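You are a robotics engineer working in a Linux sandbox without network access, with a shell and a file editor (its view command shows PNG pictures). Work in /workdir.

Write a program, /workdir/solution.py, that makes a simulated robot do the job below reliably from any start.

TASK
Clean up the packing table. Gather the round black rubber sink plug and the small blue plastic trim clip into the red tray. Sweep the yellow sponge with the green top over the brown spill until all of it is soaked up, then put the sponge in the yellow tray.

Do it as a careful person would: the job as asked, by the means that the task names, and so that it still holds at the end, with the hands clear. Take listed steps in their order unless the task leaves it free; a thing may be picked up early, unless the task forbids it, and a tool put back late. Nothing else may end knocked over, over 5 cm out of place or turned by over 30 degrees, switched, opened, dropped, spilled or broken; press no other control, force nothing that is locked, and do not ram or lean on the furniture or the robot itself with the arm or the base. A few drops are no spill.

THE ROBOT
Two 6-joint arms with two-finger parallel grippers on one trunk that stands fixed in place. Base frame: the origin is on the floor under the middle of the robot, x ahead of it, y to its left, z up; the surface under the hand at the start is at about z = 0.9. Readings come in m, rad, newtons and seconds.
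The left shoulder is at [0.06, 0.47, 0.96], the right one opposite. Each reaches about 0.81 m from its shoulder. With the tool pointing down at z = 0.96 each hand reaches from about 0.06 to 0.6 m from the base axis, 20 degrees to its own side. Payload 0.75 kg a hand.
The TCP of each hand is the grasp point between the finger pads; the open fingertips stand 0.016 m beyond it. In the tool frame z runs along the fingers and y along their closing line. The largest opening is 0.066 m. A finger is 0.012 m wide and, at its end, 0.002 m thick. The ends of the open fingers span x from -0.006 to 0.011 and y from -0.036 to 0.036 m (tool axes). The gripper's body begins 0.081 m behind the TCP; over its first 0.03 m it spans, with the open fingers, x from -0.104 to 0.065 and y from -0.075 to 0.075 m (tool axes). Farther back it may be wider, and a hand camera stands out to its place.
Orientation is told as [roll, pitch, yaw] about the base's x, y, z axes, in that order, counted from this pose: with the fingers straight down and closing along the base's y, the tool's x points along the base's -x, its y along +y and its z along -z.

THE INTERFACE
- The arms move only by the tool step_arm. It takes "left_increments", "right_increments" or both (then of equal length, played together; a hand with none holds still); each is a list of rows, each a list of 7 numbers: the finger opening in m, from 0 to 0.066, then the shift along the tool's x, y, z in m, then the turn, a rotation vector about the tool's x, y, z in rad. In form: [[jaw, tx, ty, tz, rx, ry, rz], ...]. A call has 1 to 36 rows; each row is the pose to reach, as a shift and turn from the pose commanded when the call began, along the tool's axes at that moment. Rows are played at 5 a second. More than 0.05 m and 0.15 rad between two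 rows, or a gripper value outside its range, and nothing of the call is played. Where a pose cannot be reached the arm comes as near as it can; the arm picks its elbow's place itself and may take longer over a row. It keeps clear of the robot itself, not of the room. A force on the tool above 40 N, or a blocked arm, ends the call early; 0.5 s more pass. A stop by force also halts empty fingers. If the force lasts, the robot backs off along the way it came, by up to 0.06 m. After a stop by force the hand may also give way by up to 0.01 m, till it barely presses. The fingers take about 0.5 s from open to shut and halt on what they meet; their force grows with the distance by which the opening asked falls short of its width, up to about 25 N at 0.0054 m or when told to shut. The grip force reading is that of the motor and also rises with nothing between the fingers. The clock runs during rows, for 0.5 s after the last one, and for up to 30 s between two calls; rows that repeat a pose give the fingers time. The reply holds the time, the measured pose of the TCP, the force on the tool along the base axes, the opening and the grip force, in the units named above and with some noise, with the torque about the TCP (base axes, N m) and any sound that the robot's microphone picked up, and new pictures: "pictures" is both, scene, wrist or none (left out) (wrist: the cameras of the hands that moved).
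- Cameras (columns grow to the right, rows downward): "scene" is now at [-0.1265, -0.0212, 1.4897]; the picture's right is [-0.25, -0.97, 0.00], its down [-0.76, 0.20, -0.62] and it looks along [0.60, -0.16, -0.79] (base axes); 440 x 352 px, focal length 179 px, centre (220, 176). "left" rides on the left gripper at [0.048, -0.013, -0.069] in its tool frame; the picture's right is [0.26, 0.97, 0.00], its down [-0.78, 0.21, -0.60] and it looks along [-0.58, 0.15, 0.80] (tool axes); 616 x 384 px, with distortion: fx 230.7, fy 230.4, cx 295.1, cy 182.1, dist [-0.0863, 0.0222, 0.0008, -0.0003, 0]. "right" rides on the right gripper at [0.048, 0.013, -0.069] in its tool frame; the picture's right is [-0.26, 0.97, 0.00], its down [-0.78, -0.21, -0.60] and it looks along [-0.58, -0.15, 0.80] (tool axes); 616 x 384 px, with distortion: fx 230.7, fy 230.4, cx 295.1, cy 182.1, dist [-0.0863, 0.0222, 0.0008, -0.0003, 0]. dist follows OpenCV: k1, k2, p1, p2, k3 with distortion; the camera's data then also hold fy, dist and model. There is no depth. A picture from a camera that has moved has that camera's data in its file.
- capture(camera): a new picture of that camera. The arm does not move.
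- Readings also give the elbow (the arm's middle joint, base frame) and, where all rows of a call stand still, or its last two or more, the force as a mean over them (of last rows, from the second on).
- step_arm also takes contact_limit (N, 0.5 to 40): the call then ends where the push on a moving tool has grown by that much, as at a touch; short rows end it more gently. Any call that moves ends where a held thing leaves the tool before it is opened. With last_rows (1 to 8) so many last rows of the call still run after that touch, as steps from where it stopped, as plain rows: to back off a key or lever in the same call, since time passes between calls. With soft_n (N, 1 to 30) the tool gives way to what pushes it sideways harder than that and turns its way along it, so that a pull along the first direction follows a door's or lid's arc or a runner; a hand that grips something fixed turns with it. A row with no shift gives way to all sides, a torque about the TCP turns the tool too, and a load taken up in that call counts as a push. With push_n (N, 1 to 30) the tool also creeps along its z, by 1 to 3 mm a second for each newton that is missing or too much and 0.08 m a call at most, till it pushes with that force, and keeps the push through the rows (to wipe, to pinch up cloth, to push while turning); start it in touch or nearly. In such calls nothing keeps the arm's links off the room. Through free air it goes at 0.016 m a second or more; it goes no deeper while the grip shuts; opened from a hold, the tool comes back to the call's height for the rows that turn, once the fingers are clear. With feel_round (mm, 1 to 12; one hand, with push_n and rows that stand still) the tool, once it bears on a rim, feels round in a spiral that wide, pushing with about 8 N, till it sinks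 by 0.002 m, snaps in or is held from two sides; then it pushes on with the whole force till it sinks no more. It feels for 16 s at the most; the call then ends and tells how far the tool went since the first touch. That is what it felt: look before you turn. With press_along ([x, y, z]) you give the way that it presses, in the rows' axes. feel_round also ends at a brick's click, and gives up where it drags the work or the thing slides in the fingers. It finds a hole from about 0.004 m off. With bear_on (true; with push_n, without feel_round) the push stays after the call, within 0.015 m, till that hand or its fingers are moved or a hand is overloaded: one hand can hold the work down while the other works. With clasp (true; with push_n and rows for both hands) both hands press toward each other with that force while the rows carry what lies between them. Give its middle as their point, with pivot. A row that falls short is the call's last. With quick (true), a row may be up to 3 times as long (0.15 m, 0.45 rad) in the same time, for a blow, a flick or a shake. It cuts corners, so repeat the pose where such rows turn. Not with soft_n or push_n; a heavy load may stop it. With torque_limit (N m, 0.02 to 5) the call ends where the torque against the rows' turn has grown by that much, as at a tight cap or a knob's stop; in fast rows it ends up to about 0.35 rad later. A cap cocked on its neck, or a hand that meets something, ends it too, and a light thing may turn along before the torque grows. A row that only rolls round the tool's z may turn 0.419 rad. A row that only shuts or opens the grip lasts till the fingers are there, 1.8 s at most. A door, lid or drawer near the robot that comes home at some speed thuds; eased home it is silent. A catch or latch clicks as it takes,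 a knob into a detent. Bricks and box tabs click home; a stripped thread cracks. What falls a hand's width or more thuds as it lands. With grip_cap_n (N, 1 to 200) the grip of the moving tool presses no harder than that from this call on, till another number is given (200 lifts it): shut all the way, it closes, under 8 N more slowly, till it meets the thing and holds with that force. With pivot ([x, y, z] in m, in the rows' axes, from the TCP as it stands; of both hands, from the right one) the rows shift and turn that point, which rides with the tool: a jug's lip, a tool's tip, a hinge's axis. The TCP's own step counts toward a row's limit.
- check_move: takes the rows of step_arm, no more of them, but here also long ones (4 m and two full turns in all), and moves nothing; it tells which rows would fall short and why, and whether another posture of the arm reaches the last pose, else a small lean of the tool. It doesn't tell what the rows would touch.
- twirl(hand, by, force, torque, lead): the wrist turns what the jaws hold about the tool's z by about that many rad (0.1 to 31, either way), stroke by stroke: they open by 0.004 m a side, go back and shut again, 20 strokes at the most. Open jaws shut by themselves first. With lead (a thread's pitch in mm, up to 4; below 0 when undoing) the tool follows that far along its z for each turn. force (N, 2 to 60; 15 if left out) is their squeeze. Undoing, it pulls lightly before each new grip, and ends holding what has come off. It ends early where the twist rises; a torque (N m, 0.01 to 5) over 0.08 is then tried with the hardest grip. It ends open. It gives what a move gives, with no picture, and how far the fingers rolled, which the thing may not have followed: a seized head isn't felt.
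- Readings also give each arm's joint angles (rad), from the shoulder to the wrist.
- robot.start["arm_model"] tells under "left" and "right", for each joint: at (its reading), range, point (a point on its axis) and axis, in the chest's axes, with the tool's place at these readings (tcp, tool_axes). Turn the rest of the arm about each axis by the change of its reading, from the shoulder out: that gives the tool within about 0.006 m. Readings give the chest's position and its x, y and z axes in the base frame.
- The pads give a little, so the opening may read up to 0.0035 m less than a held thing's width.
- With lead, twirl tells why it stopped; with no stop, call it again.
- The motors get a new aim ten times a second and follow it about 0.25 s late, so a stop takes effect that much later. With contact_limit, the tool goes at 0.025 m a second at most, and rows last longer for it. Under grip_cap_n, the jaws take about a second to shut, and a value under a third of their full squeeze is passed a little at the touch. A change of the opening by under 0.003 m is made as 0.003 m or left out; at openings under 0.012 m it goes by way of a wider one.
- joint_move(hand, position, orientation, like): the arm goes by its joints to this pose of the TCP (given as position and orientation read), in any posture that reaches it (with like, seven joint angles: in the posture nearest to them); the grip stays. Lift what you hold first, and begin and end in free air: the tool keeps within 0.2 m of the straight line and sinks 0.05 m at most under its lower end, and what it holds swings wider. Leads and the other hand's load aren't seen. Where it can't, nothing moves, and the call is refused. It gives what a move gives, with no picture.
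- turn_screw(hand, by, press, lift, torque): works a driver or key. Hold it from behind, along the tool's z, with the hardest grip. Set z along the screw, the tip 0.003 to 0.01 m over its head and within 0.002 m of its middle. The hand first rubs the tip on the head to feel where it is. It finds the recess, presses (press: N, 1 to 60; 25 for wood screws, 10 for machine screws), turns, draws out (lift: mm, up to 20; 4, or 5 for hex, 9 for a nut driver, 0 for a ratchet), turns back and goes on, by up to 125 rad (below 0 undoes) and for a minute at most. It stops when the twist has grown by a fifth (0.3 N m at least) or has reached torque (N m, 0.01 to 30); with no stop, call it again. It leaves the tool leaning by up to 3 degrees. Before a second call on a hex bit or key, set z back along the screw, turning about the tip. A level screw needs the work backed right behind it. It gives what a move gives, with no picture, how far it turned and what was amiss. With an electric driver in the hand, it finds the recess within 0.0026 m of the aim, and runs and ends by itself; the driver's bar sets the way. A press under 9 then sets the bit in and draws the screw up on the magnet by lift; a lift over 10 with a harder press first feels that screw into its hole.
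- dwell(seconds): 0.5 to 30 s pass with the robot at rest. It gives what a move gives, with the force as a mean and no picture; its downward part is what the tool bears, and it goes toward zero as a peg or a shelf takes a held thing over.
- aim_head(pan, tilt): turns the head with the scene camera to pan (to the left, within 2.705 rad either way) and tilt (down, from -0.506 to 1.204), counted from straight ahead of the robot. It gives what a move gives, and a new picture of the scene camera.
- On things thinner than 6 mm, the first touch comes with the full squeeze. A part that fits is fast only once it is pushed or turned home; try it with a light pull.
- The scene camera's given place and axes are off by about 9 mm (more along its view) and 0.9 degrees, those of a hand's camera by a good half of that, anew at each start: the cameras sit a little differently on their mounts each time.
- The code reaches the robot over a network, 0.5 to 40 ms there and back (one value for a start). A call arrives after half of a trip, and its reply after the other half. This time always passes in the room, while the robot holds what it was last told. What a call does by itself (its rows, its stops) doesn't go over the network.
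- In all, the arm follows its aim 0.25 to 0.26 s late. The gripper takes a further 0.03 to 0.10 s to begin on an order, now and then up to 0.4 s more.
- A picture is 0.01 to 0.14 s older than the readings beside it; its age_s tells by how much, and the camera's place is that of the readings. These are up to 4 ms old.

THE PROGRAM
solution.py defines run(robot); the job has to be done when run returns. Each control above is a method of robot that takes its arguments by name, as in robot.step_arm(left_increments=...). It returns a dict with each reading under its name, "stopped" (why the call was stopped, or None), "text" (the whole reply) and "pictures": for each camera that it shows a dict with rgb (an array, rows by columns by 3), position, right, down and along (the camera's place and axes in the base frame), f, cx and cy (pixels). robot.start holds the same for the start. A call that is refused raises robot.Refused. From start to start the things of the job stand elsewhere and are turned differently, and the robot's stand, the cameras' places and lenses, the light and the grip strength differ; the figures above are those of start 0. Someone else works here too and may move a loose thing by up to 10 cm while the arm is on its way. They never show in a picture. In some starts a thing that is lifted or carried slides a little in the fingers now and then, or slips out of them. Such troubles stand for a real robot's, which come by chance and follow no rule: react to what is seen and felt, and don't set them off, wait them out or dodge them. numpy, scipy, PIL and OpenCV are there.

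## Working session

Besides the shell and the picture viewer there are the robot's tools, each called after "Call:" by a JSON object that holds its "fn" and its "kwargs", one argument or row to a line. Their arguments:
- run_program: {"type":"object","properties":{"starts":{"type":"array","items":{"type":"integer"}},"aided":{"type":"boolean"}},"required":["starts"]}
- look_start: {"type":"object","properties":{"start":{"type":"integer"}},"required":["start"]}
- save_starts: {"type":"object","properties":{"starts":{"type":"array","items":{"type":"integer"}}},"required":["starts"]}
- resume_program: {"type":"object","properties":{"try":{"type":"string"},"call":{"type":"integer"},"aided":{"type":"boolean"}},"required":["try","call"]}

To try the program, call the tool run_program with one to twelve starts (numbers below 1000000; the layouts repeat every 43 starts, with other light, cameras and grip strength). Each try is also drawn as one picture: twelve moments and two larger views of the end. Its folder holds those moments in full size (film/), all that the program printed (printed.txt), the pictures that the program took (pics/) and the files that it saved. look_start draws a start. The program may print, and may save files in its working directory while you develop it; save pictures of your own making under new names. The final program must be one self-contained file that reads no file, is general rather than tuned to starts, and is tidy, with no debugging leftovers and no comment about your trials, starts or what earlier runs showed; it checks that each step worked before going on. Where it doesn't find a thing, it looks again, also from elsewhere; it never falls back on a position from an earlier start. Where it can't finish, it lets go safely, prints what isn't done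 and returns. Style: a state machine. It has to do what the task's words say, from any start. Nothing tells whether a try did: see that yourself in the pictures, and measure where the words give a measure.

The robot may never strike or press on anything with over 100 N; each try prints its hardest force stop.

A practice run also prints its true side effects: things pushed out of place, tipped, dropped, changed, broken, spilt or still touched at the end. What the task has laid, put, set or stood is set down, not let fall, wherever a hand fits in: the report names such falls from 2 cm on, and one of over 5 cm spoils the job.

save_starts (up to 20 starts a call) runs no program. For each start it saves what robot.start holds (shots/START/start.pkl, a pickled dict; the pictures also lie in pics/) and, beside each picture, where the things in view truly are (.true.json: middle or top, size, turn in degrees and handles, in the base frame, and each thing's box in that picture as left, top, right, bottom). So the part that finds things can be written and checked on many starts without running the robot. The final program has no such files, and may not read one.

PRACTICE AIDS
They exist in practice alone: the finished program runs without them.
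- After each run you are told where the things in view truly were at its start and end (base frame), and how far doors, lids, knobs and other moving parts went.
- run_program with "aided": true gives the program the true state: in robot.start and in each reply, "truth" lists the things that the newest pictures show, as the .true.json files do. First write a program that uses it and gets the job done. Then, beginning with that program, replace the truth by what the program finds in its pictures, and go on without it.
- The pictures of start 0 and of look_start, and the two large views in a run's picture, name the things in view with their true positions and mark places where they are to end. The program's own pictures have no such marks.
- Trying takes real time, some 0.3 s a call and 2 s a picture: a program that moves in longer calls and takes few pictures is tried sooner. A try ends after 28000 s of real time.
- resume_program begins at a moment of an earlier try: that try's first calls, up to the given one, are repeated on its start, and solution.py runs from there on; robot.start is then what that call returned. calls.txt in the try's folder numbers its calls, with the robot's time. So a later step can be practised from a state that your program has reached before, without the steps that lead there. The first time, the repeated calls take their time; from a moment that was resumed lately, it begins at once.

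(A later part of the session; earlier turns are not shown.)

```bash
cd /workdir && wc -l src/*.py && cat src/e_job.py
```

```text
  181 src/a_geometry.py
  321 src/b_seeing.py
  276 src/c_arm.py
  233 src/d_planning.py
  577 src/e_job.py
 1588 total


# ---------------------------------------------------------------- the job

class State(Enum):
    SURVEY = auto()
    FIND_PART = auto()
    PICK_PART = auto()
    SHIFT_PART = auto()
    SET_DOWN_PART = auto()
    FIND_TRAY = auto()
    MAP_SPILL = auto()
    FIND_SPONGE = auto()
    LEVEL_SPONGE = auto()
    FREE_SPONGE = auto()
    PICK_SPONGE = auto()
    WIPE = auto()
    CHECK_SPILL = auto()
    STOW_SPONGE = auto()
    SEAT_SPONGE = auto()
    LEAVE_SPONGE = auto()
    UNHOOK_SPONGE = auto()
    WITHDRAW = auto()
    DONE = auto()


PARKED = {"left": (0.22, 0.47, 1.12, -0.5, 0, 0), "right": (0.22, -0.47, 1.14, 0.5, 0, 0)}  # Out of the head's view.
LOOKOUTS = {"left": ((0.30, 0.12), (0.27, 0.29), (0.44, 0.30), (0.43, 0.10), (0.22, 0.10), (0.32, -0.03)),
            "right": ((0.30, -0.25), (0.43, -0.22), (0.30, -0.08), (0.22, -0.22), (0.42, -0.06))}
WATCH = np.array([0.33, 0.27, 1.10, -1.0, 0, 0])  # From here the left hand's camera overlooks the right hand's work.
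MIDDLE = (0.43, -0.05)  # Of the area that both arms reach.
EASY_REACH = {PLUG: 0.74, CLIP: 0.68, RED_TRAY: 0.71}  # From the shoulder.
SIGHT = 0.86  # How far from the shoulder a hand's camera gets a close look.
ATTEMPTS = 12  # Visits to one state before a goal is given up.


class Job:
    """The state machine. Each state is a method that checks its own outcome and gives the next state."""

    def __init__(self, robot):
        self.robot, self.faults = robot, (Setback, robot.Refused, ValueError, IndexError, cv2.error)
        self.left, self.right = Hand(robot, "left"), Hand(robot, "right")
        self.goals = [PLUG, CLIP, "spill", SPONGE]
        self.visits, self.undone = Counter(), []
        self.tried = []  # The poses in which the hand has gone for the present part in vain.
        self.front = None  # Things stood as near as this x, so the table reaches so far.
        self.grip, self.ahead = None, 0.0  # The pose in which the load was gripped, and its offset from the fingertips.
        self.picker = self.carrier = self.left  # The hands that pick a part up and that put it into the tray.
        self.insecure, self.in_tray = False, None  # How the part is held, and where in the red tray the other lies.
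        self.tray_found, self.tray_offset = False, None  # The yellow tray, as the right hand sees it less the left.
        self.spill = self.witness = self.spill_outline = self.spill_offset = None
        self.lie = self.slide = self.stowed = self.resting = None

    def run(self):
        state = State.SURVEY
        while state is not State.DONE:
            dbg('STATE', state.name)
            self.visits[state] += 1
            try:
                state = getattr(self, state.name.lower())() if self.visits[state] <= ATTEMPTS else self.give_up()
            except self.faults as setback:
                print(f"{state.name}: {setback}")
                dbg('SETBACK', setback)
                if self.stowed is None:
                    self.make_safe(let_go=False)
                state = self.resume()
        print("Not done: " + ", ".join(self.undone) if self.undone else "The job is done.")

    def resume(self):
        """The state from which the present goal is pursued, by what the hands hold."""
        if not self.goals:
            return State.WITHDRAW
        if self.goals[0] in (PLUG, CLIP):
            if not self.picker.load:
                return State.FIND_PART
            return State.SET_DOWN_PART if self.picker is self.carrier else State.SHIFT_PART
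        if not self.tray_found:
            return State.FIND_TRAY
        if self.goals[0] == "spill" and self.spill is None:
            return State.MAP_SPILL
        if self.stowed is not None:
            return State.LEAVE_SPONGE
        if not self.right.load:
            return State.FIND_SPONGE
        return State.WIPE if self.goals[0] == "spill" else State.STOW_SPONGE

    def next_goal(self):
        self.goals.pop(0)
        self.visits.clear()
        self.tried.clear()
        return self.resume()

    def give_up(self):
        if not self.goals:
            self.undone.append("withdrawing the hands")
            return State.DONE
        goal = self.goals[0]
        self.undone.append("wiping up the spill" if goal == "spill" else f"putting away the {goal.name}")
        self.stowed = None
        self.make_safe(let_go=goal != "spill")
        return self.next_goal()

    def make_safe(self, let_go):
        """Lifts the hands off the table. What they hold is kept, or set down where they are."""
        for hand in (self.left, self.right):
            try:
                if hand.holding() and let_go:
                    hand.lower(np.r_[hand.pose[:Z], self.grip[Z], hand.pose[YAW:]])
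                if hand.load and (let_go or not hand.holding()):
                    self.note(hand.load, hand.tips * [1, 1, 0])
                    hand.release(hand.width + 0.007)
                if hand is self.right and not hand.load and hand.jaw == SPONGE_SQUEEZE:
                    hand.release()
                height = self.grip[Z] + 0.05 if hand.load else TABLE + 0.1
                if hand.pose[Z] < height:
                    hand.rise_by(height - hand.pose[Z])
                if not hand.load and hand.jaw < OPEN:
                    hand.move(jaw=OPEN, rest=2)
            except self.faults as setback:
                print(f"While making the {hand.side} hand safe: {setback}")

    # ---- finding things

    def other(self, hand):
        return self.right if hand is self.left else self.left

    def note(self, thing, place):
        self.left.places[thing] = self.right.places[thing] = place

    def strain(self, hand, *things):
        """How far the things lie beyond a hand's easy reach."""
        known = [thing for thing in things if thing in hand.places]
        return max((distance(hand.places[thing], hand.shoulder) - EASY_REACH[thing] for thing in known), default=-1.0)

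    def hand_for(self, *things):
        """The left hand, unless the things lie far out for it and the right one reaches them better."""
        left, right = (self.strain(hand, *things) for hand in (self.left, self.right))
        return self.left if left < max(right, 0.0) else self.right

    def park(self, hand):
        goal = hand.within_reach(np.array(PARKED[hand.side]))
        if distance(hand.aim, goal) > 0.01 and not hand.load:
            hand.travel(goal, height=0.18, look=hand.calibrations < CALIBRATIONS)
            if hand.calibrations < CALIBRATIONS:
                hand.look()

    def head_view(self):
        self.park(self.left)
        self.park(self.right)
        return View(self.robot.aim_head(pan=0.0, tilt=0.8)["pictures"]["scene"])

    def likely(self, view, thing):
        """The places at which a picture seems to show a thing, short of the tall stock beyond the carton."""
        limit = self.right.places[CARTON][Y] if CARTON in self.right.places else -math.inf
        return [blob.place for blob in candidates(view, thing) if blob.match > 0.4 and blob.place[Y] > limit]

    def hints(self, hand, thing):
        """Where a thing may be: where it was last seen, where the head or the lookouts show it, behind the red tray."""
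        if thing in hand.places:
            yield hand.places[thing]
        if thing is not CLIP:
            yield from self.likely(self.head_view(), thing)[:2]
        for spot in LOOKOUTS[hand.side]:
            hand.travel(np.r_[spot, TABLE + 0.2, 0, 0, 0], look=True)
            yield from self.likely(hand.look(), thing)[:2]
        if thing in (PLUG, CLIP):
            tray = hand.places[RED_TRAY]
            yield from (tray + [*(0.1 * heading(tray[2] + side * math.pi / 2)), 0] for side in range(4))

    def locate(self, hand, thing):
        """Brings the hand's camera over a thing and measures its place. Gives None for an upset sponge."""
        small = thing in (PLUG, CLIP)
        back = 0.13 if small and hand is self.left else 0.17  # The right hand stays higher than the stock.
        for hint in self.hints(hand, thing):
            for _ in range(3):
                try:
                    hand.travel(hand.above(hint, back), look=True)
                except Setback:
                    break
                if thing is SPONGE:
                    self.lie = sponge_lie(hand.look(), hint) or rough_lie(hand.look(), hint)
                    if self.lie is not None and distance(self.lie.top, hint) > 0.03:
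                        hint = self.lie.top * [1, 1, 0]
                        continue
                    if self.lie is not None and not self.lie.level(0.16):
                        return None
                place = hand.see(thing, hint, FINE if small else COARSE)
                if place is None:
                    break
                if distance(place, hint) < 0.04:
                    return place
                hint = place
        raise Setback(f"the {thing.name} is nowhere to be seen")

    def search(self, thing):
        """Locates a thing with the hand on whose side it was last seen, or else with the other. Gives that hand."""
        hand = self.hand_for(thing)
        self.park(self.other(hand))
        try:
            place = self.locate(hand, thing)
        except Setback:
            self.park(hand)
            hand = self.other(hand)
            place = self.locate(hand, thing)
        self.note(thing, place)
        return hand

    def survey(self):
        """The head gives each thing's rough place. The carton is told by the red end that it turns to the head."""
        view, taken = self.head_view(), []
        for thing in (RED_TRAY, CARTON_END, YELLOW_TRAY, SPONGE, PLUG):
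            places = [place for place in self.likely(view, thing) if all(distance(place, at) > 0.04 for at in taken)]
            if not places:
                continue
            place = places[0]
            taken.append(place)
            if thing is CARTON_END:
                away = heading(place[2]) * np.sign(heading(place[2]) @ (place[:2] - view.position[:2]))
                thing, place = CARTON, place + [*(CARTON.size[X] * away), 0]
            self.note(thing, place)
        dbg('    head', {thing.name: place for thing, place in self.left.places.items()})
        self.front = min((place[X] for place in self.left.places.values()), default=MIDDLE[X])
        return self.resume()

    # ---- gathering the plug and the clip

    def find_part(self):
        """A part that shows through the red tray's opening, and does not cover the rim, is in the tray."""
        part, looker = self.goals[0], self.search(RED_TRAY)
        tray, view = looker.places[RED_TRAY], looker.look()
        for blob in candidates(view, part):
            outline = view.on_table(blob.contour, RED_TRAY.size[Z])
            beyond = np.abs(in_frame(outline, tray)).max() - RED_TRAY.size[X] + WALL
            dbg('    in tray?', part.name, blob.place, round(blob.match, 2), 'beyond %.4f' % beyond)
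            if blob.match > 0.3 and beyond < 0.005:
                self.in_tray = blob.place[:2] - tray[:2]
                return self.next_goal()
        finder = self.search(part)
        self.picker = self.carrier = self.hand_for(part, RED_TRAY)
        if self.strain(self.picker, part, RED_TRAY) > 0:
            self.picker, self.carrier = self.hand_for(part), self.hand_for(RED_TRAY)
        dbg('    hands', looker.side, finder.side, self.picker.side, self.carrier.side)
        if self.right in (looker, finder, self.picker):  # The hand that picks goes by its own measures.
            self.park(self.other(self.picker))
            for thing in (YELLOW_TRAY, RED_TRAY):
                if thing in self.picker.places and distance(self.picker.places[thing], self.picker.shoulder) < SIGHT:
                    self.locate(self.picker, thing)
            self.locate(self.picker, part)
        return State.PICK_PART

    def approach(self, hand, part, opening):
        """Brings the hand up to a part in two steps, with a look after each. Gives the pose for pinching it."""
        first, failed = hand.places[part], self.tried[1:]
        rough = plan_pick(hand, hand.shapes[part], first, opening, hand.obstacles, failed)
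        self.tried.append(rough)
        hand.travel(drawn_back(rough, 0.08), look=True)
        place = hand.confirm(part, within=0.025)
        error = np.r_[place[:2] - first[:2], 0]  # It comes of the arm's posture, and so holds for the trays too.
        obstacles = {thing: at + error for thing, at in hand.obstacles.items()}
        goal = plan_pick(hand, hand.shapes[part], place, opening, obstacles, failed)
        if not alike(goal, rough):
            hand.travel(drawn_back(goal, 0.08))
        near = shifted(drawn_back(goal, 0.04), up=max(0.028 - 0.04 * math.cos(goal[LEAN]), 0))
        hand.move(drawn_back(goal, 0.08), near, look=True)
        goal[:2] += hand.confirm(part)[:2] - place[:2]
        return goal

    def pick_part(self):
        """A part that is held by its ends or its edge, or far from the tray, is only shifted and taken anew."""
        hand, part = self.picker, self.goals[0]
        opening, least, most, gentle = (OPEN, 0.03, 0.054, 10) if part is PLUG else (0.042, 0.004, 0.027, 4)
        goal = self.approach(hand, part, opening)
        place, raised = hand.places[part], goal[LEAN] > FLATTEST
        self.ahead = (place - drawn_back(goal, -TIP)[:3])[:2] @ heading(goal[YAW])
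        hand.move(jaw=opening)
        if hand.lower(goal, beyond=0.0 if raised else 0.008) > 0.012:
            raise Setback(f"the fingers met something above the {part.name}")
        hand.move(jaw=0.0, rest=3, grip_cap_n=15)
        if not least < hand.width < most:
            hand.release(opening)
            raise Setback(f"the fingers missed the {part.name}")
        hand.load, self.grip, self.tried = part, hand.pose, []
        hand.rise_by(0.005, grip_cap_n=gentle)
        endwise = hand.shapes[part].period and abs(wrap(goal[YAW] - place[2], math.pi)) > math.pi / 4
        self.insecure = endwise or raised
        return State.SHIFT_PART if self.insecure and self.visits[State.SHIFT_PART] < 3 else self.resume()

    def shift_part(self):
        """Moves the part to where it can be taken well. Held insecurely, it stays close over the table."""
        hand, part = self.picker, self.goals[0]
        goal = self.grip + plan_shift(hand, self.grip, hand.obstacles, self.front, self.carrier.shoulder)
        if self.insecure:
            hand.creep(drawn_back(self.grip, -TIP)[Z] + 0.006)
            hand.nudge(shifted(goal, up=0.008), stride=0.01)
        else:
            hand.travel(shifted(goal, up=0.03 + SAG), height=0.05 + SAG)
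        hand.lower(goal, beyond=0.0)
        self.note(part, hand.tips * [1, 1, 0])
        hand.release(min(hand.width + 0.015, OPEN))
        hand.rise_by(0.05 + SAG)
        hand.move(jaw=OPEN, grip_cap_n=200)
        return State.FIND_PART

    def set_down_part(self):
        hand, part = self.carrier, self.goals[0]
        height = self.grip[Z] - TABLE + RED_TRAY.size[Z] + 0.02 + SAG
        tray = hand.places[RED_TRAY] if self.visits[State.SET_DOWN_PART] < 3 else self.locate(hand, RED_TRAY)
        opening = min(hand.width + 0.007, OPEN)
        lookout = shifted(hand.above(tray, 0.065), ahead=-0.035)
        hand.travel(np.r_[lookout[:Z], TABLE + height, lookout[YAW:]], height=height, look=True)
        tray = hand.confirm(RED_TRAY, within=0.03)
        neighbour = None if self.in_tray is None else tray[:2] + self.in_tray
        goal = plan_set_down(hand, part, self.grip, self.ahead, opening, tray, hand.obstacles, neighbour)
        hand.travel(shifted(goal, up=0.05 + SAG), height=height)
        hand.nudge(shifted(goal, up=0.05))
        left_over = hand.lower(goal)
        by_knob = part is PLUG and hand.width < 0.03  # It has slid down in the fingers, and so hangs lower.
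        if left_over > (0.032 if by_knob else 0.018):
            raise Setback(f"the {part.name} met something above the tray's floor")
        hand.release(opening)
        hand.rise_by(0.05 + SAG)
        hand.move(jaw=OPEN)
        self.left.places.pop(part)
        self.right.places.pop(part)
        return State.FIND_PART

    # ---- wiping up the spill

    def find_tray(self):
        """Both hands measure the yellow tray, so that the left can later look for the right."""
        left, right = self.left, self.right
        left.travel(WATCH)
        tray = self.locate(right, YELLOW_TRAY)
        right.travel(shifted(right.above(tray, 0.08), ahead=-0.015), height=0.06, look=True)
        tray = right.confirm(YELLOW_TRAY, within=0.03)
        watched = left.see(YELLOW_TRAY, tray, COARSE)
        self.tray_found, self.tray_offset = True, None if watched is None else tray - watched
        return self.resume()

    def view_of(self, centre, eye):
        """A picture of the table round a centre, by a hand or, with None, by the head."""
        if eye is None:
            return self.head_view()
        eye.travel(eye.above(centre, 0.15), look=True)
        eye.see(RED_TRAY, self.left.places.get(RED_TRAY))
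        return eye.look()

    def map_spill(self):
        """The right hand needs the spill's outline for wiping, and another camera for checking the wipe."""
        attempt = self.visits[State.MAP_SPILL] - 1
        centre, radius, outlines = MIDDLE + min(attempt, 1) * 0.07 * heading(2.4 * attempt), 0.28, {}
        for eye in (None, self.left, self.right):
            if eye and distance(centre, eye.shoulder) > SIGHT:
                continue
            outline = find_spill(self.view_of(centre, eye), centre, radius, self.right.places)
            if outline is not None:
                dbg('    spill', eye and eye.side, outline.mean(0), np.ptp(outline, axis=0), len(outline))
                outlines[eye], centre, radius = outline, outline.mean(0), 0.12
            if eye is self.left:
                eye.travel(WATCH)
        if len(outlines) < (2 if attempt < 2 else 1):
            raise Setback("the spill is not clearly to be seen")
        self.spill = list(outlines.values())[-1]
        self.witness = self.left if self.left in outlines else None
        self.spill_outline = outlines.get(self.witness, self.spill)
        self.spill_offset = centre - self.spill_outline.mean(0)
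        if self.witness and RED_TRAY in self.left.places:
            self.right.places[RED_TRAY] = self.left.places[RED_TRAY] + [*self.spill_offset, 0]
        return State.FIND_SPONGE

    def find_sponge(self):
        hand = self.right
        place = self.locate(hand, SPONGE)
        if place is None:
            return State.LEVEL_SPONGE
        if self.goals[0] is SPONGE:
            fit = measure(hand.look(), YELLOW_TRAY, FINE, hand.places[YELLOW_TRAY])
            if YELLOW_TRAY.holds(fit.place if fit else hand.places[YELLOW_TRAY], place):
                dbg('    sponge top in tray', in_frame(place, fit.place if fit else hand.places[YELLOW_TRAY]), bool(fit))
                return self.next_goal()
        if CARTON in hand.places:
            hand.places[CARTON] = refine_carton(hand.look(), hand.places[CARTON])
        wanted_lean = np.clip(hand.above(hand.places[YELLOW_TRAY], 0.01)[LEAN], 0.2, 0.45)
        *self.slide, room = plan_slide(hand, place, wanted_lean, hand.obstacles)
        return State.PICK_SPONGE if room > 0.004 else State.FREE_SPONGE

    def level_sponge(self):
        """Lays the sponge flat with a light push: over if it stands, and off the rim if it rests on one."""
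        hand, tray, lie = self.right, self.right.places[YELLOW_TRAY], self.lie
        bottom = lie.top - SPONGE.size[Z] * lie.normal
        if lie.normal[Z] < 0.1:
            way, height = -lie.normal[:2], 0.05
        elif lie.normal[Z] < math.cos(0.16):
            way, height = lie.normal[:2], 0.041
        else:
            way, height = tray[:2] - bottom[:2], 0.041
        hand.brush(plan_brush(hand, bottom, way, height, hand.obstacles), jaw=PUSHING)
        hand.places[SPONGE] = np.r_[bottom[:2], 0]
        return State.FIND_SPONGE

    def free_sponge(self):
        """Pushes the sponge away from what stands too near it for the open fingers."""
        hand = self.right
        place = hand.places[SPONGE]
        start, step = plan_push(hand, place, hand.obstacles, self.front)
        hand.travel(pointing(place, 0, start[YAW], start[LEAN], back=0.12), look=True)
        start[:2] += hand.confirm(SPONGE, within=0.02)[:2] - place[:2]
        hand.travel(shifted(start, up=0.075), height=0.1, jaw=PUSHING)
        if hand.lower(start, beyond=0.0) > 0.012:
            raise Setback("the fingers met something beside the sponge")
        hand.move(shifted(hand.pose, up=0.002) + step, stride=0.01)
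        hand.move(hand.aim - 0.012 * step / np.linalg.norm(step))
        hand.rise_by(0.08)
        hand.move(jaw=OPEN)
        hand.places[SPONGE] = hand.places[SPONGE] + [*step[:2], 0]
        return State.FIND_SPONGE

    def pick_sponge(self):
        hand, (yaw, first_lean, last_lean) = self.right, self.slide
        hand.travel(shifted(beside_sponge(hand.places[SPONGE], yaw, first_lean, -0.09), up=0.018), look=True)
        hand.nudge(beside_sponge(hand.confirm(SPONGE, within=0.02), yaw, first_lean, -0.08))
        try:
            place = self.slide_on(yaw, first_lean)
            hand.nudge(shifted(beside_sponge(place, yaw, last_lean, -0.008), up=0.002), stride=0.01)
            hand.settle(beside_sponge(place, yaw, last_lean, -0.005))
            hand.move(jaw=SPONGE_SQUEEZE, rest=3)
            hand.move(rest=2, look=True)
            self.ahead = hand.sponge_ahead(hand.pose)
            if hand.squeeze < 2.0 or abs(self.ahead) > 0.025:
                raise Setback("the fingers have no good hold of the sponge")
        except Setback:
            hand.release()
            hand.move(shifted(beside_sponge(hand.places[SPONGE], yaw, first_lean, -0.08), up=0.005), stride=0.01)
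            raise
        hand.load, self.grip = SPONGE, hand.pose
        hand.places.pop(SPONGE)
        hand.rise_by(0.03)
        return self.resume()

    def slide_on(self, yaw, lean):
        """The sponge is as wide as the fingers open, so they slide on over its end, steered by a picture a step."""
        hand = self.right
        place = first = hand.places[SPONGE]
        along = goal = -0.07
        for _ in range(20):
            hand.nudge(beside_sponge(place, yaw, lean, goal), look=True)
            place = hand.confirm(SPONGE, within=0.02)
            skew = wrap(place[2] - hand.pose[YAW], math.pi)
            along, aside = in_frame(hand.tips, np.r_[place[:2], hand.pose[YAW] + skew])
            dbg('    slide %.1f %.1f %.1f' % (along * 1000, aside * 1000, math.degrees(skew)))
            if along > -0.016 or distance(place, first) > 0.03:
                break
            goal = along + (0.007 if abs(aside) < 0.0015 and abs(skew) < 0.035 else 0.003)
        if along < -0.025:
            raise Setback("the fingers did not get round the sponge")
        return place

    def wipe(self):
        """Sweeps to and fro with a light pressure: lighter after a setback, closer to the trays after a check."""
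        hand, rounds = self.right, self.visits[State.CHECK_SPILL]
        setbacks = self.visits[State.WIPE] - 1 - rounds
        strokes = plan_wipe(hand, self.spill, self.grip, self.ahead, hand.obstacles, margin=0.005 - 0.004 * rounds)
        hand.travel(shifted(strokes[0][0], up=0.025), height=SPONGE_CARRY)
        hand.nudge(shifted(strokes[0][0], up=0.008))
        deepest = max(0.011 - 0.003 * setbacks, 0.0)
        press = min(0.005, deepest)
        for start, end in strokes:
            hand.move(shifted(start, up=-press))
            for goal in (end, start):
                hand.move(shifted(goal, up=-press), stride=0.005)
                lack = min(hand.pose[Z] - self.grip[Z] + 0.004, (WIPING_FORCE + rounds - hand.force[Z]) / 1000)
                press = float(np.clip(press + 0.5 * lack, -0.003, deepest))
        hand.rise_by(0.04)
        return State.CHECK_SPILL

    def check_spill(self):
        """The spill counts as soaked up when the camera that mapped it sees nothing brown there any more."""
        left, right = self.left, self.right
        centre = self.spill_outline.mean(0)
        right.travel(plan_aside(right, centre, self.grip, right.obstacles), height=SPONGE_CARRY, look=True)
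        self.ahead = right.sponge_ahead(self.grip)
        remains = remains_of(self.view_of(centre, self.witness), self.spill_outline, right.places)
        dbg('    remains', len(remains), remains.mean(0) if len(remains) else '')
        left.travel(WATCH)
        if not len(remains):
            return self.next_goal()
        self.spill = remains + self.spill_offset
        return State.WIPE

    # ---- putting the sponge away

    def tray_has_moved(self, by=0.009):
        """The left hand looks at the yellow tray and passes its new place on to the right."""
        self.left.move(look=True)
        watched = self.left.see(YELLOW_TRAY, None)
        if watched is None or self.tray_offset is None:
            return False
        moved = distance(watched + self.tray_offset, self.right.places[YELLOW_TRAY]) > by
        dbg('    watched', (watched + self.tray_offset - self.right.places[YELLOW_TRAY]) * 1000)
        if moved:
            self.right.places[YELLOW_TRAY] = watched + self.tray_offset
        return moved

    def stow_sponge(self):
        hand = self.right
        self.left.travel(WATCH)
        self.tray_has_moved()
        touching, _ = plan_stow(hand, self.grip, self.ahead, hand.places[YELLOW_TRAY])
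        hand.travel(shifted(touching, up=0.035 + SAG), height=SPONGE_CARRY + 0.01, look=True)
        self.ahead = hand.sponge_ahead(self.grip)
        if self.tray_has_moved():
            raise Setback("the yellow tray is not where it was")
        tray = hand.places[YELLOW_TRAY]
        touching, flat = plan_stow(hand, self.grip, self.ahead, tray)
        hand.nudge(shifted(touching, up=0.04))
        hand.lower(touching, beyond=0.0)
        if self.tray_has_moved(by=0.025):
            raise Setback("the yellow tray is no longer under the sponge")
        hand.settle(flat)
        hand.release()
        self.stowed, hand.places[SPONGE] = flat, np.r_[tray[:2], flat[YAW]]
        self.resting = STOWED
        return State.SEAT_SPONGE

    def seat_sponge(self):
        """Where an end of the sponge has come down on the rim, the fingers take it again and move it over."""
        hand = self.right
        lie = sponge_lie(hand.look(), hand.places[SPONGE])
        self.resting = STOWED if lie is None or lie.top[Z] < STOWED.top[Z] - 0.002 else lie
        slope = self.resting.normal[:2] @ heading(self.stowed[YAW])
        if abs(slope) < 0.17 or self.visits[State.SEAT_SPONGE] > 3:
            return State.LEAVE_SPONGE
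        self.stowed = shifted(self.stowed, ahead=math.copysign(0.008, slope))
        hand.move(jaw=SPONGE_SQUEEZE, rest=3)
        hand.creep(hand.tips[Z] + 0.006)
        hand.nudge(shifted(self.stowed, up=0.008), stride=0.005)
        hand.lower(self.stowed, beyond=0.0)
        hand.settle(self.stowed)
        hand.release()
        return State.SEAT_SPONGE

    def leave_sponge(self):
        """A fingertip can catch in the sponge's side, so the hand creeps up and sees that the sponge stays behind."""
        hand = self.right
        if hand.jaw < OPEN:
            hand.release()
        resting = sponge_lie(hand.look(), hand.places[SPONGE]) or self.resting
        for above in (0.009, 0.022):
            hand.creep(self.resting.top[Z] + above)
            self.lie = sponge_lie(hand.look(), hand.places[SPONGE])
            if self.lie is not None and all(self.lie.lifted_from(lie) for lie in (resting, self.resting, STOWED)):
                return State.UNHOOK_SPONGE
        self.stowed = None
        hand.rise_by(0.04)
        return State.FIND_SPONGE

    def unhook_sponge(self):
        """The free finger goes over the sponge and holds it down by its top while the caught one draws out."""
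        hand = self.right
        caught = -np.sign(self.lie.normal[:2] @ heading(hand.pose[YAW] + math.pi / 2))
        hand.shift_jaw(SPONGE_SQUEEZE, still=caught)
        if hand.squeeze > 1.5:
            hand.lower(self.stowed, beyond=0.0)
            hand.release()
        else:
            hand.creep(self.resting.top[Z] - 0.003)
            hand.shift_jaw(OPEN, still=-caught)
        return State.LEAVE_SPONGE

    def withdraw(self):
        self.park(self.right)
        self.park(self.left)
        return State.DONE


def run(robot):
    Job(robot).run()
```

```bash
cd /workdir && cat src/c_arm.py
```

```text
# ---------------------------------------------------------------- one arm

class Setback(Exception):
    """A step did not work out."""


class Hand:
    """One arm with its camera. Poses are corrected by what the pictures tell of the readings' errors."""

    def __init__(self, robot, side):
        self.robot, self.side, self.jaw = robot, side, OPEN
        model = robot.start["arm_model"][side]
        joints = np.array(model["point"]) + robot.start["chest position"]
        self.shoulder = joints[1]
        self.upper_arm = np.linalg.norm(joints[3] - joints[1])
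        self.forearm = np.linalg.norm(joints[5] - joints[3])
        self.length = np.linalg.norm(np.array(model["tcp"]) - model["point"][5])
        self.twist, self.rise = np.eye(3), 0.0  # How the hand is truly turned and raised against its readings.
        self.mount, self.calibrations = np.zeros(3), 0  # How its camera is shifted against its given place.
        self.backdrop = 0.0  # The brightest that each pixel has been: only the fingers stay dark.
        self.load, self.places, self.shapes, self.misses = None, {}, {}, Counter()
        self.read(robot.start)
        self.sent = self.reading
        self.look()

    def read(self, reply):
        axes = Rotation.from_euler("xyz", reply[self.side + "_orientation"]).as_matrix() @ DOWN
        self.reading = (np.array(reply[self.side + "_position"], float), axes)
        self.force = np.array(reply.get(self.side + "_mean force", reply[self.side + "_force"]))
        self.width = reply[self.side + "_grip_width"]
        self.squeeze = reply[self.side + "_finger_force"]
        self.picture = (reply.get("pictures") or {}).get(self.side)

    def bearing(self, xy):
        return math.atan2(xy[Y] - self.shoulder[Y], xy[X] - self.shoulder[X])

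    def to_pose(self, position, axes):
        roll, pitch, yaw = Rotation.from_matrix(self.twist @ axes @ DOWN).as_euler("xyz")
        bearing = self.bearing(position)
        return np.r_[position + UP * self.rise, bearing + wrap(yaw - bearing), -pitch, roll]

    def from_pose(self, pose):
        return pose[..., :3] - UP * self.rise, self.twist.T @ tool_axes(pose)

    @property
    def pose(self):
        return self.to_pose(*self.reading)

    @property
    def tips(self):
        return drawn_back(self.pose, -TIP)[:3]

    @property
    def aim(self):
        return self.to_pose(*self.sent)

    def slack(self, poses):
        """For each pose, the arm's length to spare, up to what is ample; negative where the wrist can't bend so."""
        position, axes = self.from_pose(poses)
        wrist = position - self.length * axes[..., Z] - self.shoulder
        span = np.linalg.norm(wrist, axis=1)
        bearing = np.arctan2(wrist[:, Y], wrist[:, X])
        elbow = (span ** 2 + self.forearm ** 2 - self.upper_arm ** 2) / (2 * span * self.forearm)
        slope = np.arcsin(wrist[:, Z] / span) - np.arccos(np.clip(elbow, -1, 1))
        forearm = np.c_[np.cos(bearing) * np.cos(slope), np.sin(bearing) * np.cos(slope), np.sin(slope)]
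        bends = (forearm * axes[..., Z]).sum(1) > math.cos(2.15)
        rolls = np.abs(poses[:, YAW] - bearing) < 2.7
        spare = np.minimum(self.upper_arm + self.forearm - span, AMPLE_SLACK)
        return np.where(bends & rolls & (span > 0.2), spare, -1.0)

    def within_reach(self, pose, enough=AMPLE_SLACK):
        """The pose tilted away from the shoulder, and if need be drawn in, by as little as leaves enough slack."""
        bearing = self.bearing(pose)
        tilts = np.arange(0, max(0.9 - pose[LEAN], 0.05 if pose[LEAN] < FLATTEST else 0.005), 0.01)
        poses = pose + np.outer(tilts, [0, 0, 0, 0, math.cos(bearing - pose[YAW]), math.sin(bearing - pose[YAW])])
        slack = np.minimum(self.slack(poses), enough)
        lack = np.clip(LEAST_SLACK - slack.max(), 0, 0.04)
        return poses[np.argmax(slack)] - np.r_[lack * heading(bearing), 0, 0, 0, 0]

    def above(self, xy, back):
        """A pose from which the camera has xy in full view, with the fingertips so far from it."""
        yaw = self.bearing(xy)
        spot = xy[:2] - 0.1 * back * heading(yaw)
        poses = np.array([pointing(spot, 0, yaw, lean, back) for lean in np.arange(0, 1.0, 0.02)])
        slack = self.slack(poses)
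        if slack.max() < LEAST_SLACK:
            raise Setback("it lies out of reach")
        return poses[np.argmax(slack)]

    def holding(self):
        if self.load is SPONGE:
            return self.squeeze > 1.5
        return self.load is not None and self.width > 0.003

    def row(self, position, axes):
        origin, frame = self.sent
        turn = Rotation.from_matrix(frame.T @ axes).as_rotvec()
        return np.r_[self.jaw, frame.T @ (position - origin), turn].tolist()

    def move(self, *waypoints, jaw=None, stride=0.03, rest=1, look=False, **options):
        """Goes straight from waypoint to waypoint. Raises a Setback when blocked or when the load is lost."""
        self.jaw = self.jaw if jaw is None else float(np.clip(jaw, 0, OPEN))
        path = [self.aim]
        for goal in waypoints:
            change = goal - path[-1]
            count = math.ceil(max(np.linalg.norm(change[:3]), 0.23 * np.abs(change[3:]).sum(), stride) / stride)
            path += list(np.linspace(path[-1], goal, count + 1)[1:])
        path = path[1:] + [path[-1]] * rest
        for first in range(0, len(path), MOST_ROWS):
            part = [self.from_pose(pose) for pose in path[first:first + MOST_ROWS]]
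            rows = [self.row(*pose) for pose in part]
            pictures = "wrist" if look and first + MOST_ROWS >= len(path) else "none"
            reply = self.robot.step_arm(**{self.side + "_increments": rows}, pictures=pictures, **options)
            self.read(reply)
            stopped = reply["stopped"] or ("out of reach" if "out of reach" in reply["text"] else "")
            self.sent = self.reading if stopped else part[-1]
            if self.load and not self.holding():
                raise Setback(f"the {self.load.name} slipped out of the fingers")
            false_alarm = re.search(r"row (\d+).*held thing", stopped)  # The load only gave in the fingers.
            if false_alarm and waypoints:
                return self.move(*path[first + int(false_alarm[1]):], stride=stride, look=look)
            if stopped and waypoints:
                raise Setback(f"the {self.side} arm was stopped on its way")

    def nudge(self, goal, **options):
        """Moves by what the readings lack of the goal, which makes up for the soft joints."""
        self.move(self.aim + goal - self.pose, **options)

    def settle(self, goal):
        for _ in range(4):
            self.nudge(goal)
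            if np.abs(goal - self.pose)[:3].max() < 0.002:
                return

    def creep(self, tips):
        """Goes slowly up or down, without the jump of a joint that has stuck, till the fingertips are at this z."""
        way = np.sign(tips - self.tips[Z])
        for _ in range(20):
            if way * (tips - self.tips[Z]) < 0.001:
                return
            self.move(self.within_reach(shifted(self.aim, up=0.005 * way)), stride=0.002)

    def travel(self, goal, height=0.1 + SAG, **options):
        """Goes to a pose with the TCP at least so high over the table on the way."""
        start, end = (shifted(pose, up=max(0.0, TABLE + height - pose[Z])) for pose in (self.aim, goal))
        count = 2 + int(distance(start, end) / 0.06 + abs(end[YAW] - start[YAW]) / 0.5)
        route = [self.within_reach(pose) for pose in np.linspace(start, end, count)]
        self.move(*route, self.within_reach(goal), **options)

    def rise_by(self, height, **options):
        pressing = max(0.0, self.pose[Z] - self.aim[Z])
        self.move(self.within_reach(shifted(self.aim, up=height + pressing)), **options)

    def lower(self, goal, beyond=0.008):
        """Comes down to a pose, or a little beyond, till the hand meets something. Gives the height left over."""
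        enough = self.slack(goal[None])[0]
        for _ in range(20):
            before = self.pose[Z]
            left = before - goal[Z]
            if left < 0.001 - beyond:
                break
            step = float(np.clip(left - 0.004, 0.004, 0.01))
            if left > 0.008:
                self.nudge(self.within_reach(shifted(goal, up=left - step), enough), rest=2)
            else:
                self.move(shifted(self.aim, up=-step), rest=2)
            if before - self.pose[Z] < 0.6 * step and self.force[Z] > 9:
                self.move(shifted(self.aim, up=min((self.force[Z] - 7) / 2300, 0.008)))
                break
        dbg('    lowered, off', self.pose - goal)
        return self.pose[Z] - goal[Z]

    def brush(self, path, jaw):
        """Comes down at the start of a path and follows it slowly, pushing along what lies in the way."""
        self.travel(shifted(path[0], up=0.04 + SAG), height=0.12 + SAG, jaw=jaw)
        if self.lower(shifted(path[0], up=-0.003), beyond=0.0) > 0.012:
            raise Setback("the fingers met something on their way down")
        self.creep(self.tips[Z] + 0.003)
        for pose in path[1:]:
            self.nudge(pose, stride=0.005)
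        self.rise_by(0.05, stride=0.01)
        self.move(jaw=OPEN)

    def release(self, opening=OPEN):
        self.load = None
        self.move(jaw=opening, rest=3)

    def shift_jaw(self, opening, still):
        """Changes the opening while the left (1) or the right (-1) finger stays where it is."""
        for jaw in np.linspace(self.jaw, opening, 5)[1:]:
            self.move(shifted(self.aim, left=still * (self.jaw - jaw) / 2), jaw=jaw)

    def look(self):
        """The hand camera's view from where the hand is now, with the camera's place corrected."""
        if self.picture is None:
            self.move(look=True)
        view = View(self.picture)
        position, axes = self.reading
        if self.width > OPEN - 0.001:
            if self.calibrations < CALIBRATIONS:
                self.backdrop = np.maximum(self.backdrop, view.image.max(2))
                self.calibrate(view)
            view.hidden = cv2.dilate((self.backdrop < 0.55).astype(np.uint8), np.ones((3, 3))) > 0
        if self.load is PLUG:  # It covers the middle of the picture.
            view.illegible |= view.mask("dark")
        view.pivot = position + UP * self.rise
        view.position = view.pivot + self.twist @ (view.position - position + axes @ self.mount)
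        view.axes = self.twist @ view.axes
        return view

    def calibrate(self, view):
        """Finds where the camera sits on the hand from the corners of the two open fingertips."""
        position, axes = self.reading
        dark = cv2.resize(self.backdrop, None, fx=4, fy=4) < 0.55
        corners = []
        for inward, left in ((1, 95), (-1, 295)):
            window = dark[4 * 60:4 * 220, 4 * left:4 * (left + 200)].astype(np.uint8)
            count, labels, stats, _ = cv2.connectedComponentsWithStats(window)
            if count < 2:
                return
            v, u = np.nonzero(labels == 1 + np.argmax(stats[1:, cv2.CC_STAT_AREA]))
            sideways = 1.0 if (inward == 1) == (self.side == "left") else 0.2
            k = np.argmax(inward * sideways * u - v)
            corners.append([(u[k] - 1.5) / 4 + left, (v[k] - 1.5) / 4 + 60])
        rays = view.rays(corners) @ axes
        pair = np.column_stack([-rays[0], rays[1]])
        depths = np.linalg.lstsq(pair, [0, OPEN, 0], rcond=None)[0]
        mount = np.array([0.006, 0.0, TIP]) - depths @ rays / 2 - axes.T @ (view.position - position)
        if np.linalg.norm(pair @ depths - [0, OPEN, 0]) < 0.0015 and np.linalg.norm(mount) < 0.028:
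            self.mount = mount
            self.calibrations += 1
        dbg('    calibrate', self.side, self.calibrations, mount, np.linalg.norm(pair @ depths - [0, OPEN, 0]).round(4))

    def see(self, thing, near, doubt=FINE):
        """The thing's place in the hand's picture, or None. What the fit tells of the hand's errors is kept."""
        view, fit = self.look(), None
        if thing in (PLUG, CLIP):  # It may lie partly behind a tray.
            view.hidden |= view.mask("red") | view.mask("yellow")
            fit = measure(view, thing, doubt, near)
        fit = fit or measure(self.look(), thing, doubt, near)
        if fit is None:
            return None
        self.twist = rot([fit.error[X], fit.error[Y], 0]) @ self.twist
        self.rise += fit.error[Z]
        self.places[thing], self.shapes[thing] = fit.place, fit.shape
        dbg('    see', thing.name, 'UPSET' * (fit.shape is not thing), fit.place, 'twist', np.degrees(cv2.Rodrigues(self.twist)[0].ravel()).round(1), 'rise %.4f' % self.rise)
        return fit.place

    def confirm(self, thing, within=0.012):
        """Measures a thing anew. Raises a Setback unless it is where it was, with more leeway after each miss."""
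        before = self.places[thing]
        place = self.see(thing, before)
        if place is None or distance(place, before) > within + 0.004 * self.misses[thing]:
            self.misses[thing] += 1
            raise Setback(f"the {thing.name} is not where it was")
        return place

    def sponge_ahead(self, level):
        """How far ahead of the fingertips the sponge's middle is. `level` is a pose in which it lay on the table."""
        view, pose = self.look(), self.pose
        turn = tool_axes(level) @ tool_axes(pose).T
        view.position, view.axes = level[:3] + turn @ (view.position - pose[:3]), turn @ view.axes
        rows, columns = np.nonzero(view.mask("green"))
        top = view.on_table(np.c_[columns, rows], GREEN_FROM) if len(rows) else np.empty((0, 2))
        points = in_frame(top, drawn_back(level, -TIP)[[X, Y, YAW]])
        along = points[(np.abs(points[:, Y]) < 0.015) & (np.abs(points[:, X]) < 0.1), X]
        if len(along) < 200:
            raise Setback("the sponge is not between the fingers")
        dbg('    ahead', np.percentile(along, 0.5) + SPONGE.size[X], np.percentile(along, 99.5) - SPONGE.size[X])
        return float(np.percentile(along, 0.5) + SPONGE.size[X])

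    @property
    def obstacles(self):
        return {thing: self.places[thing] for thing in (RED_TRAY, YELLOW_TRAY, CARTON) if thing in self.places}
```

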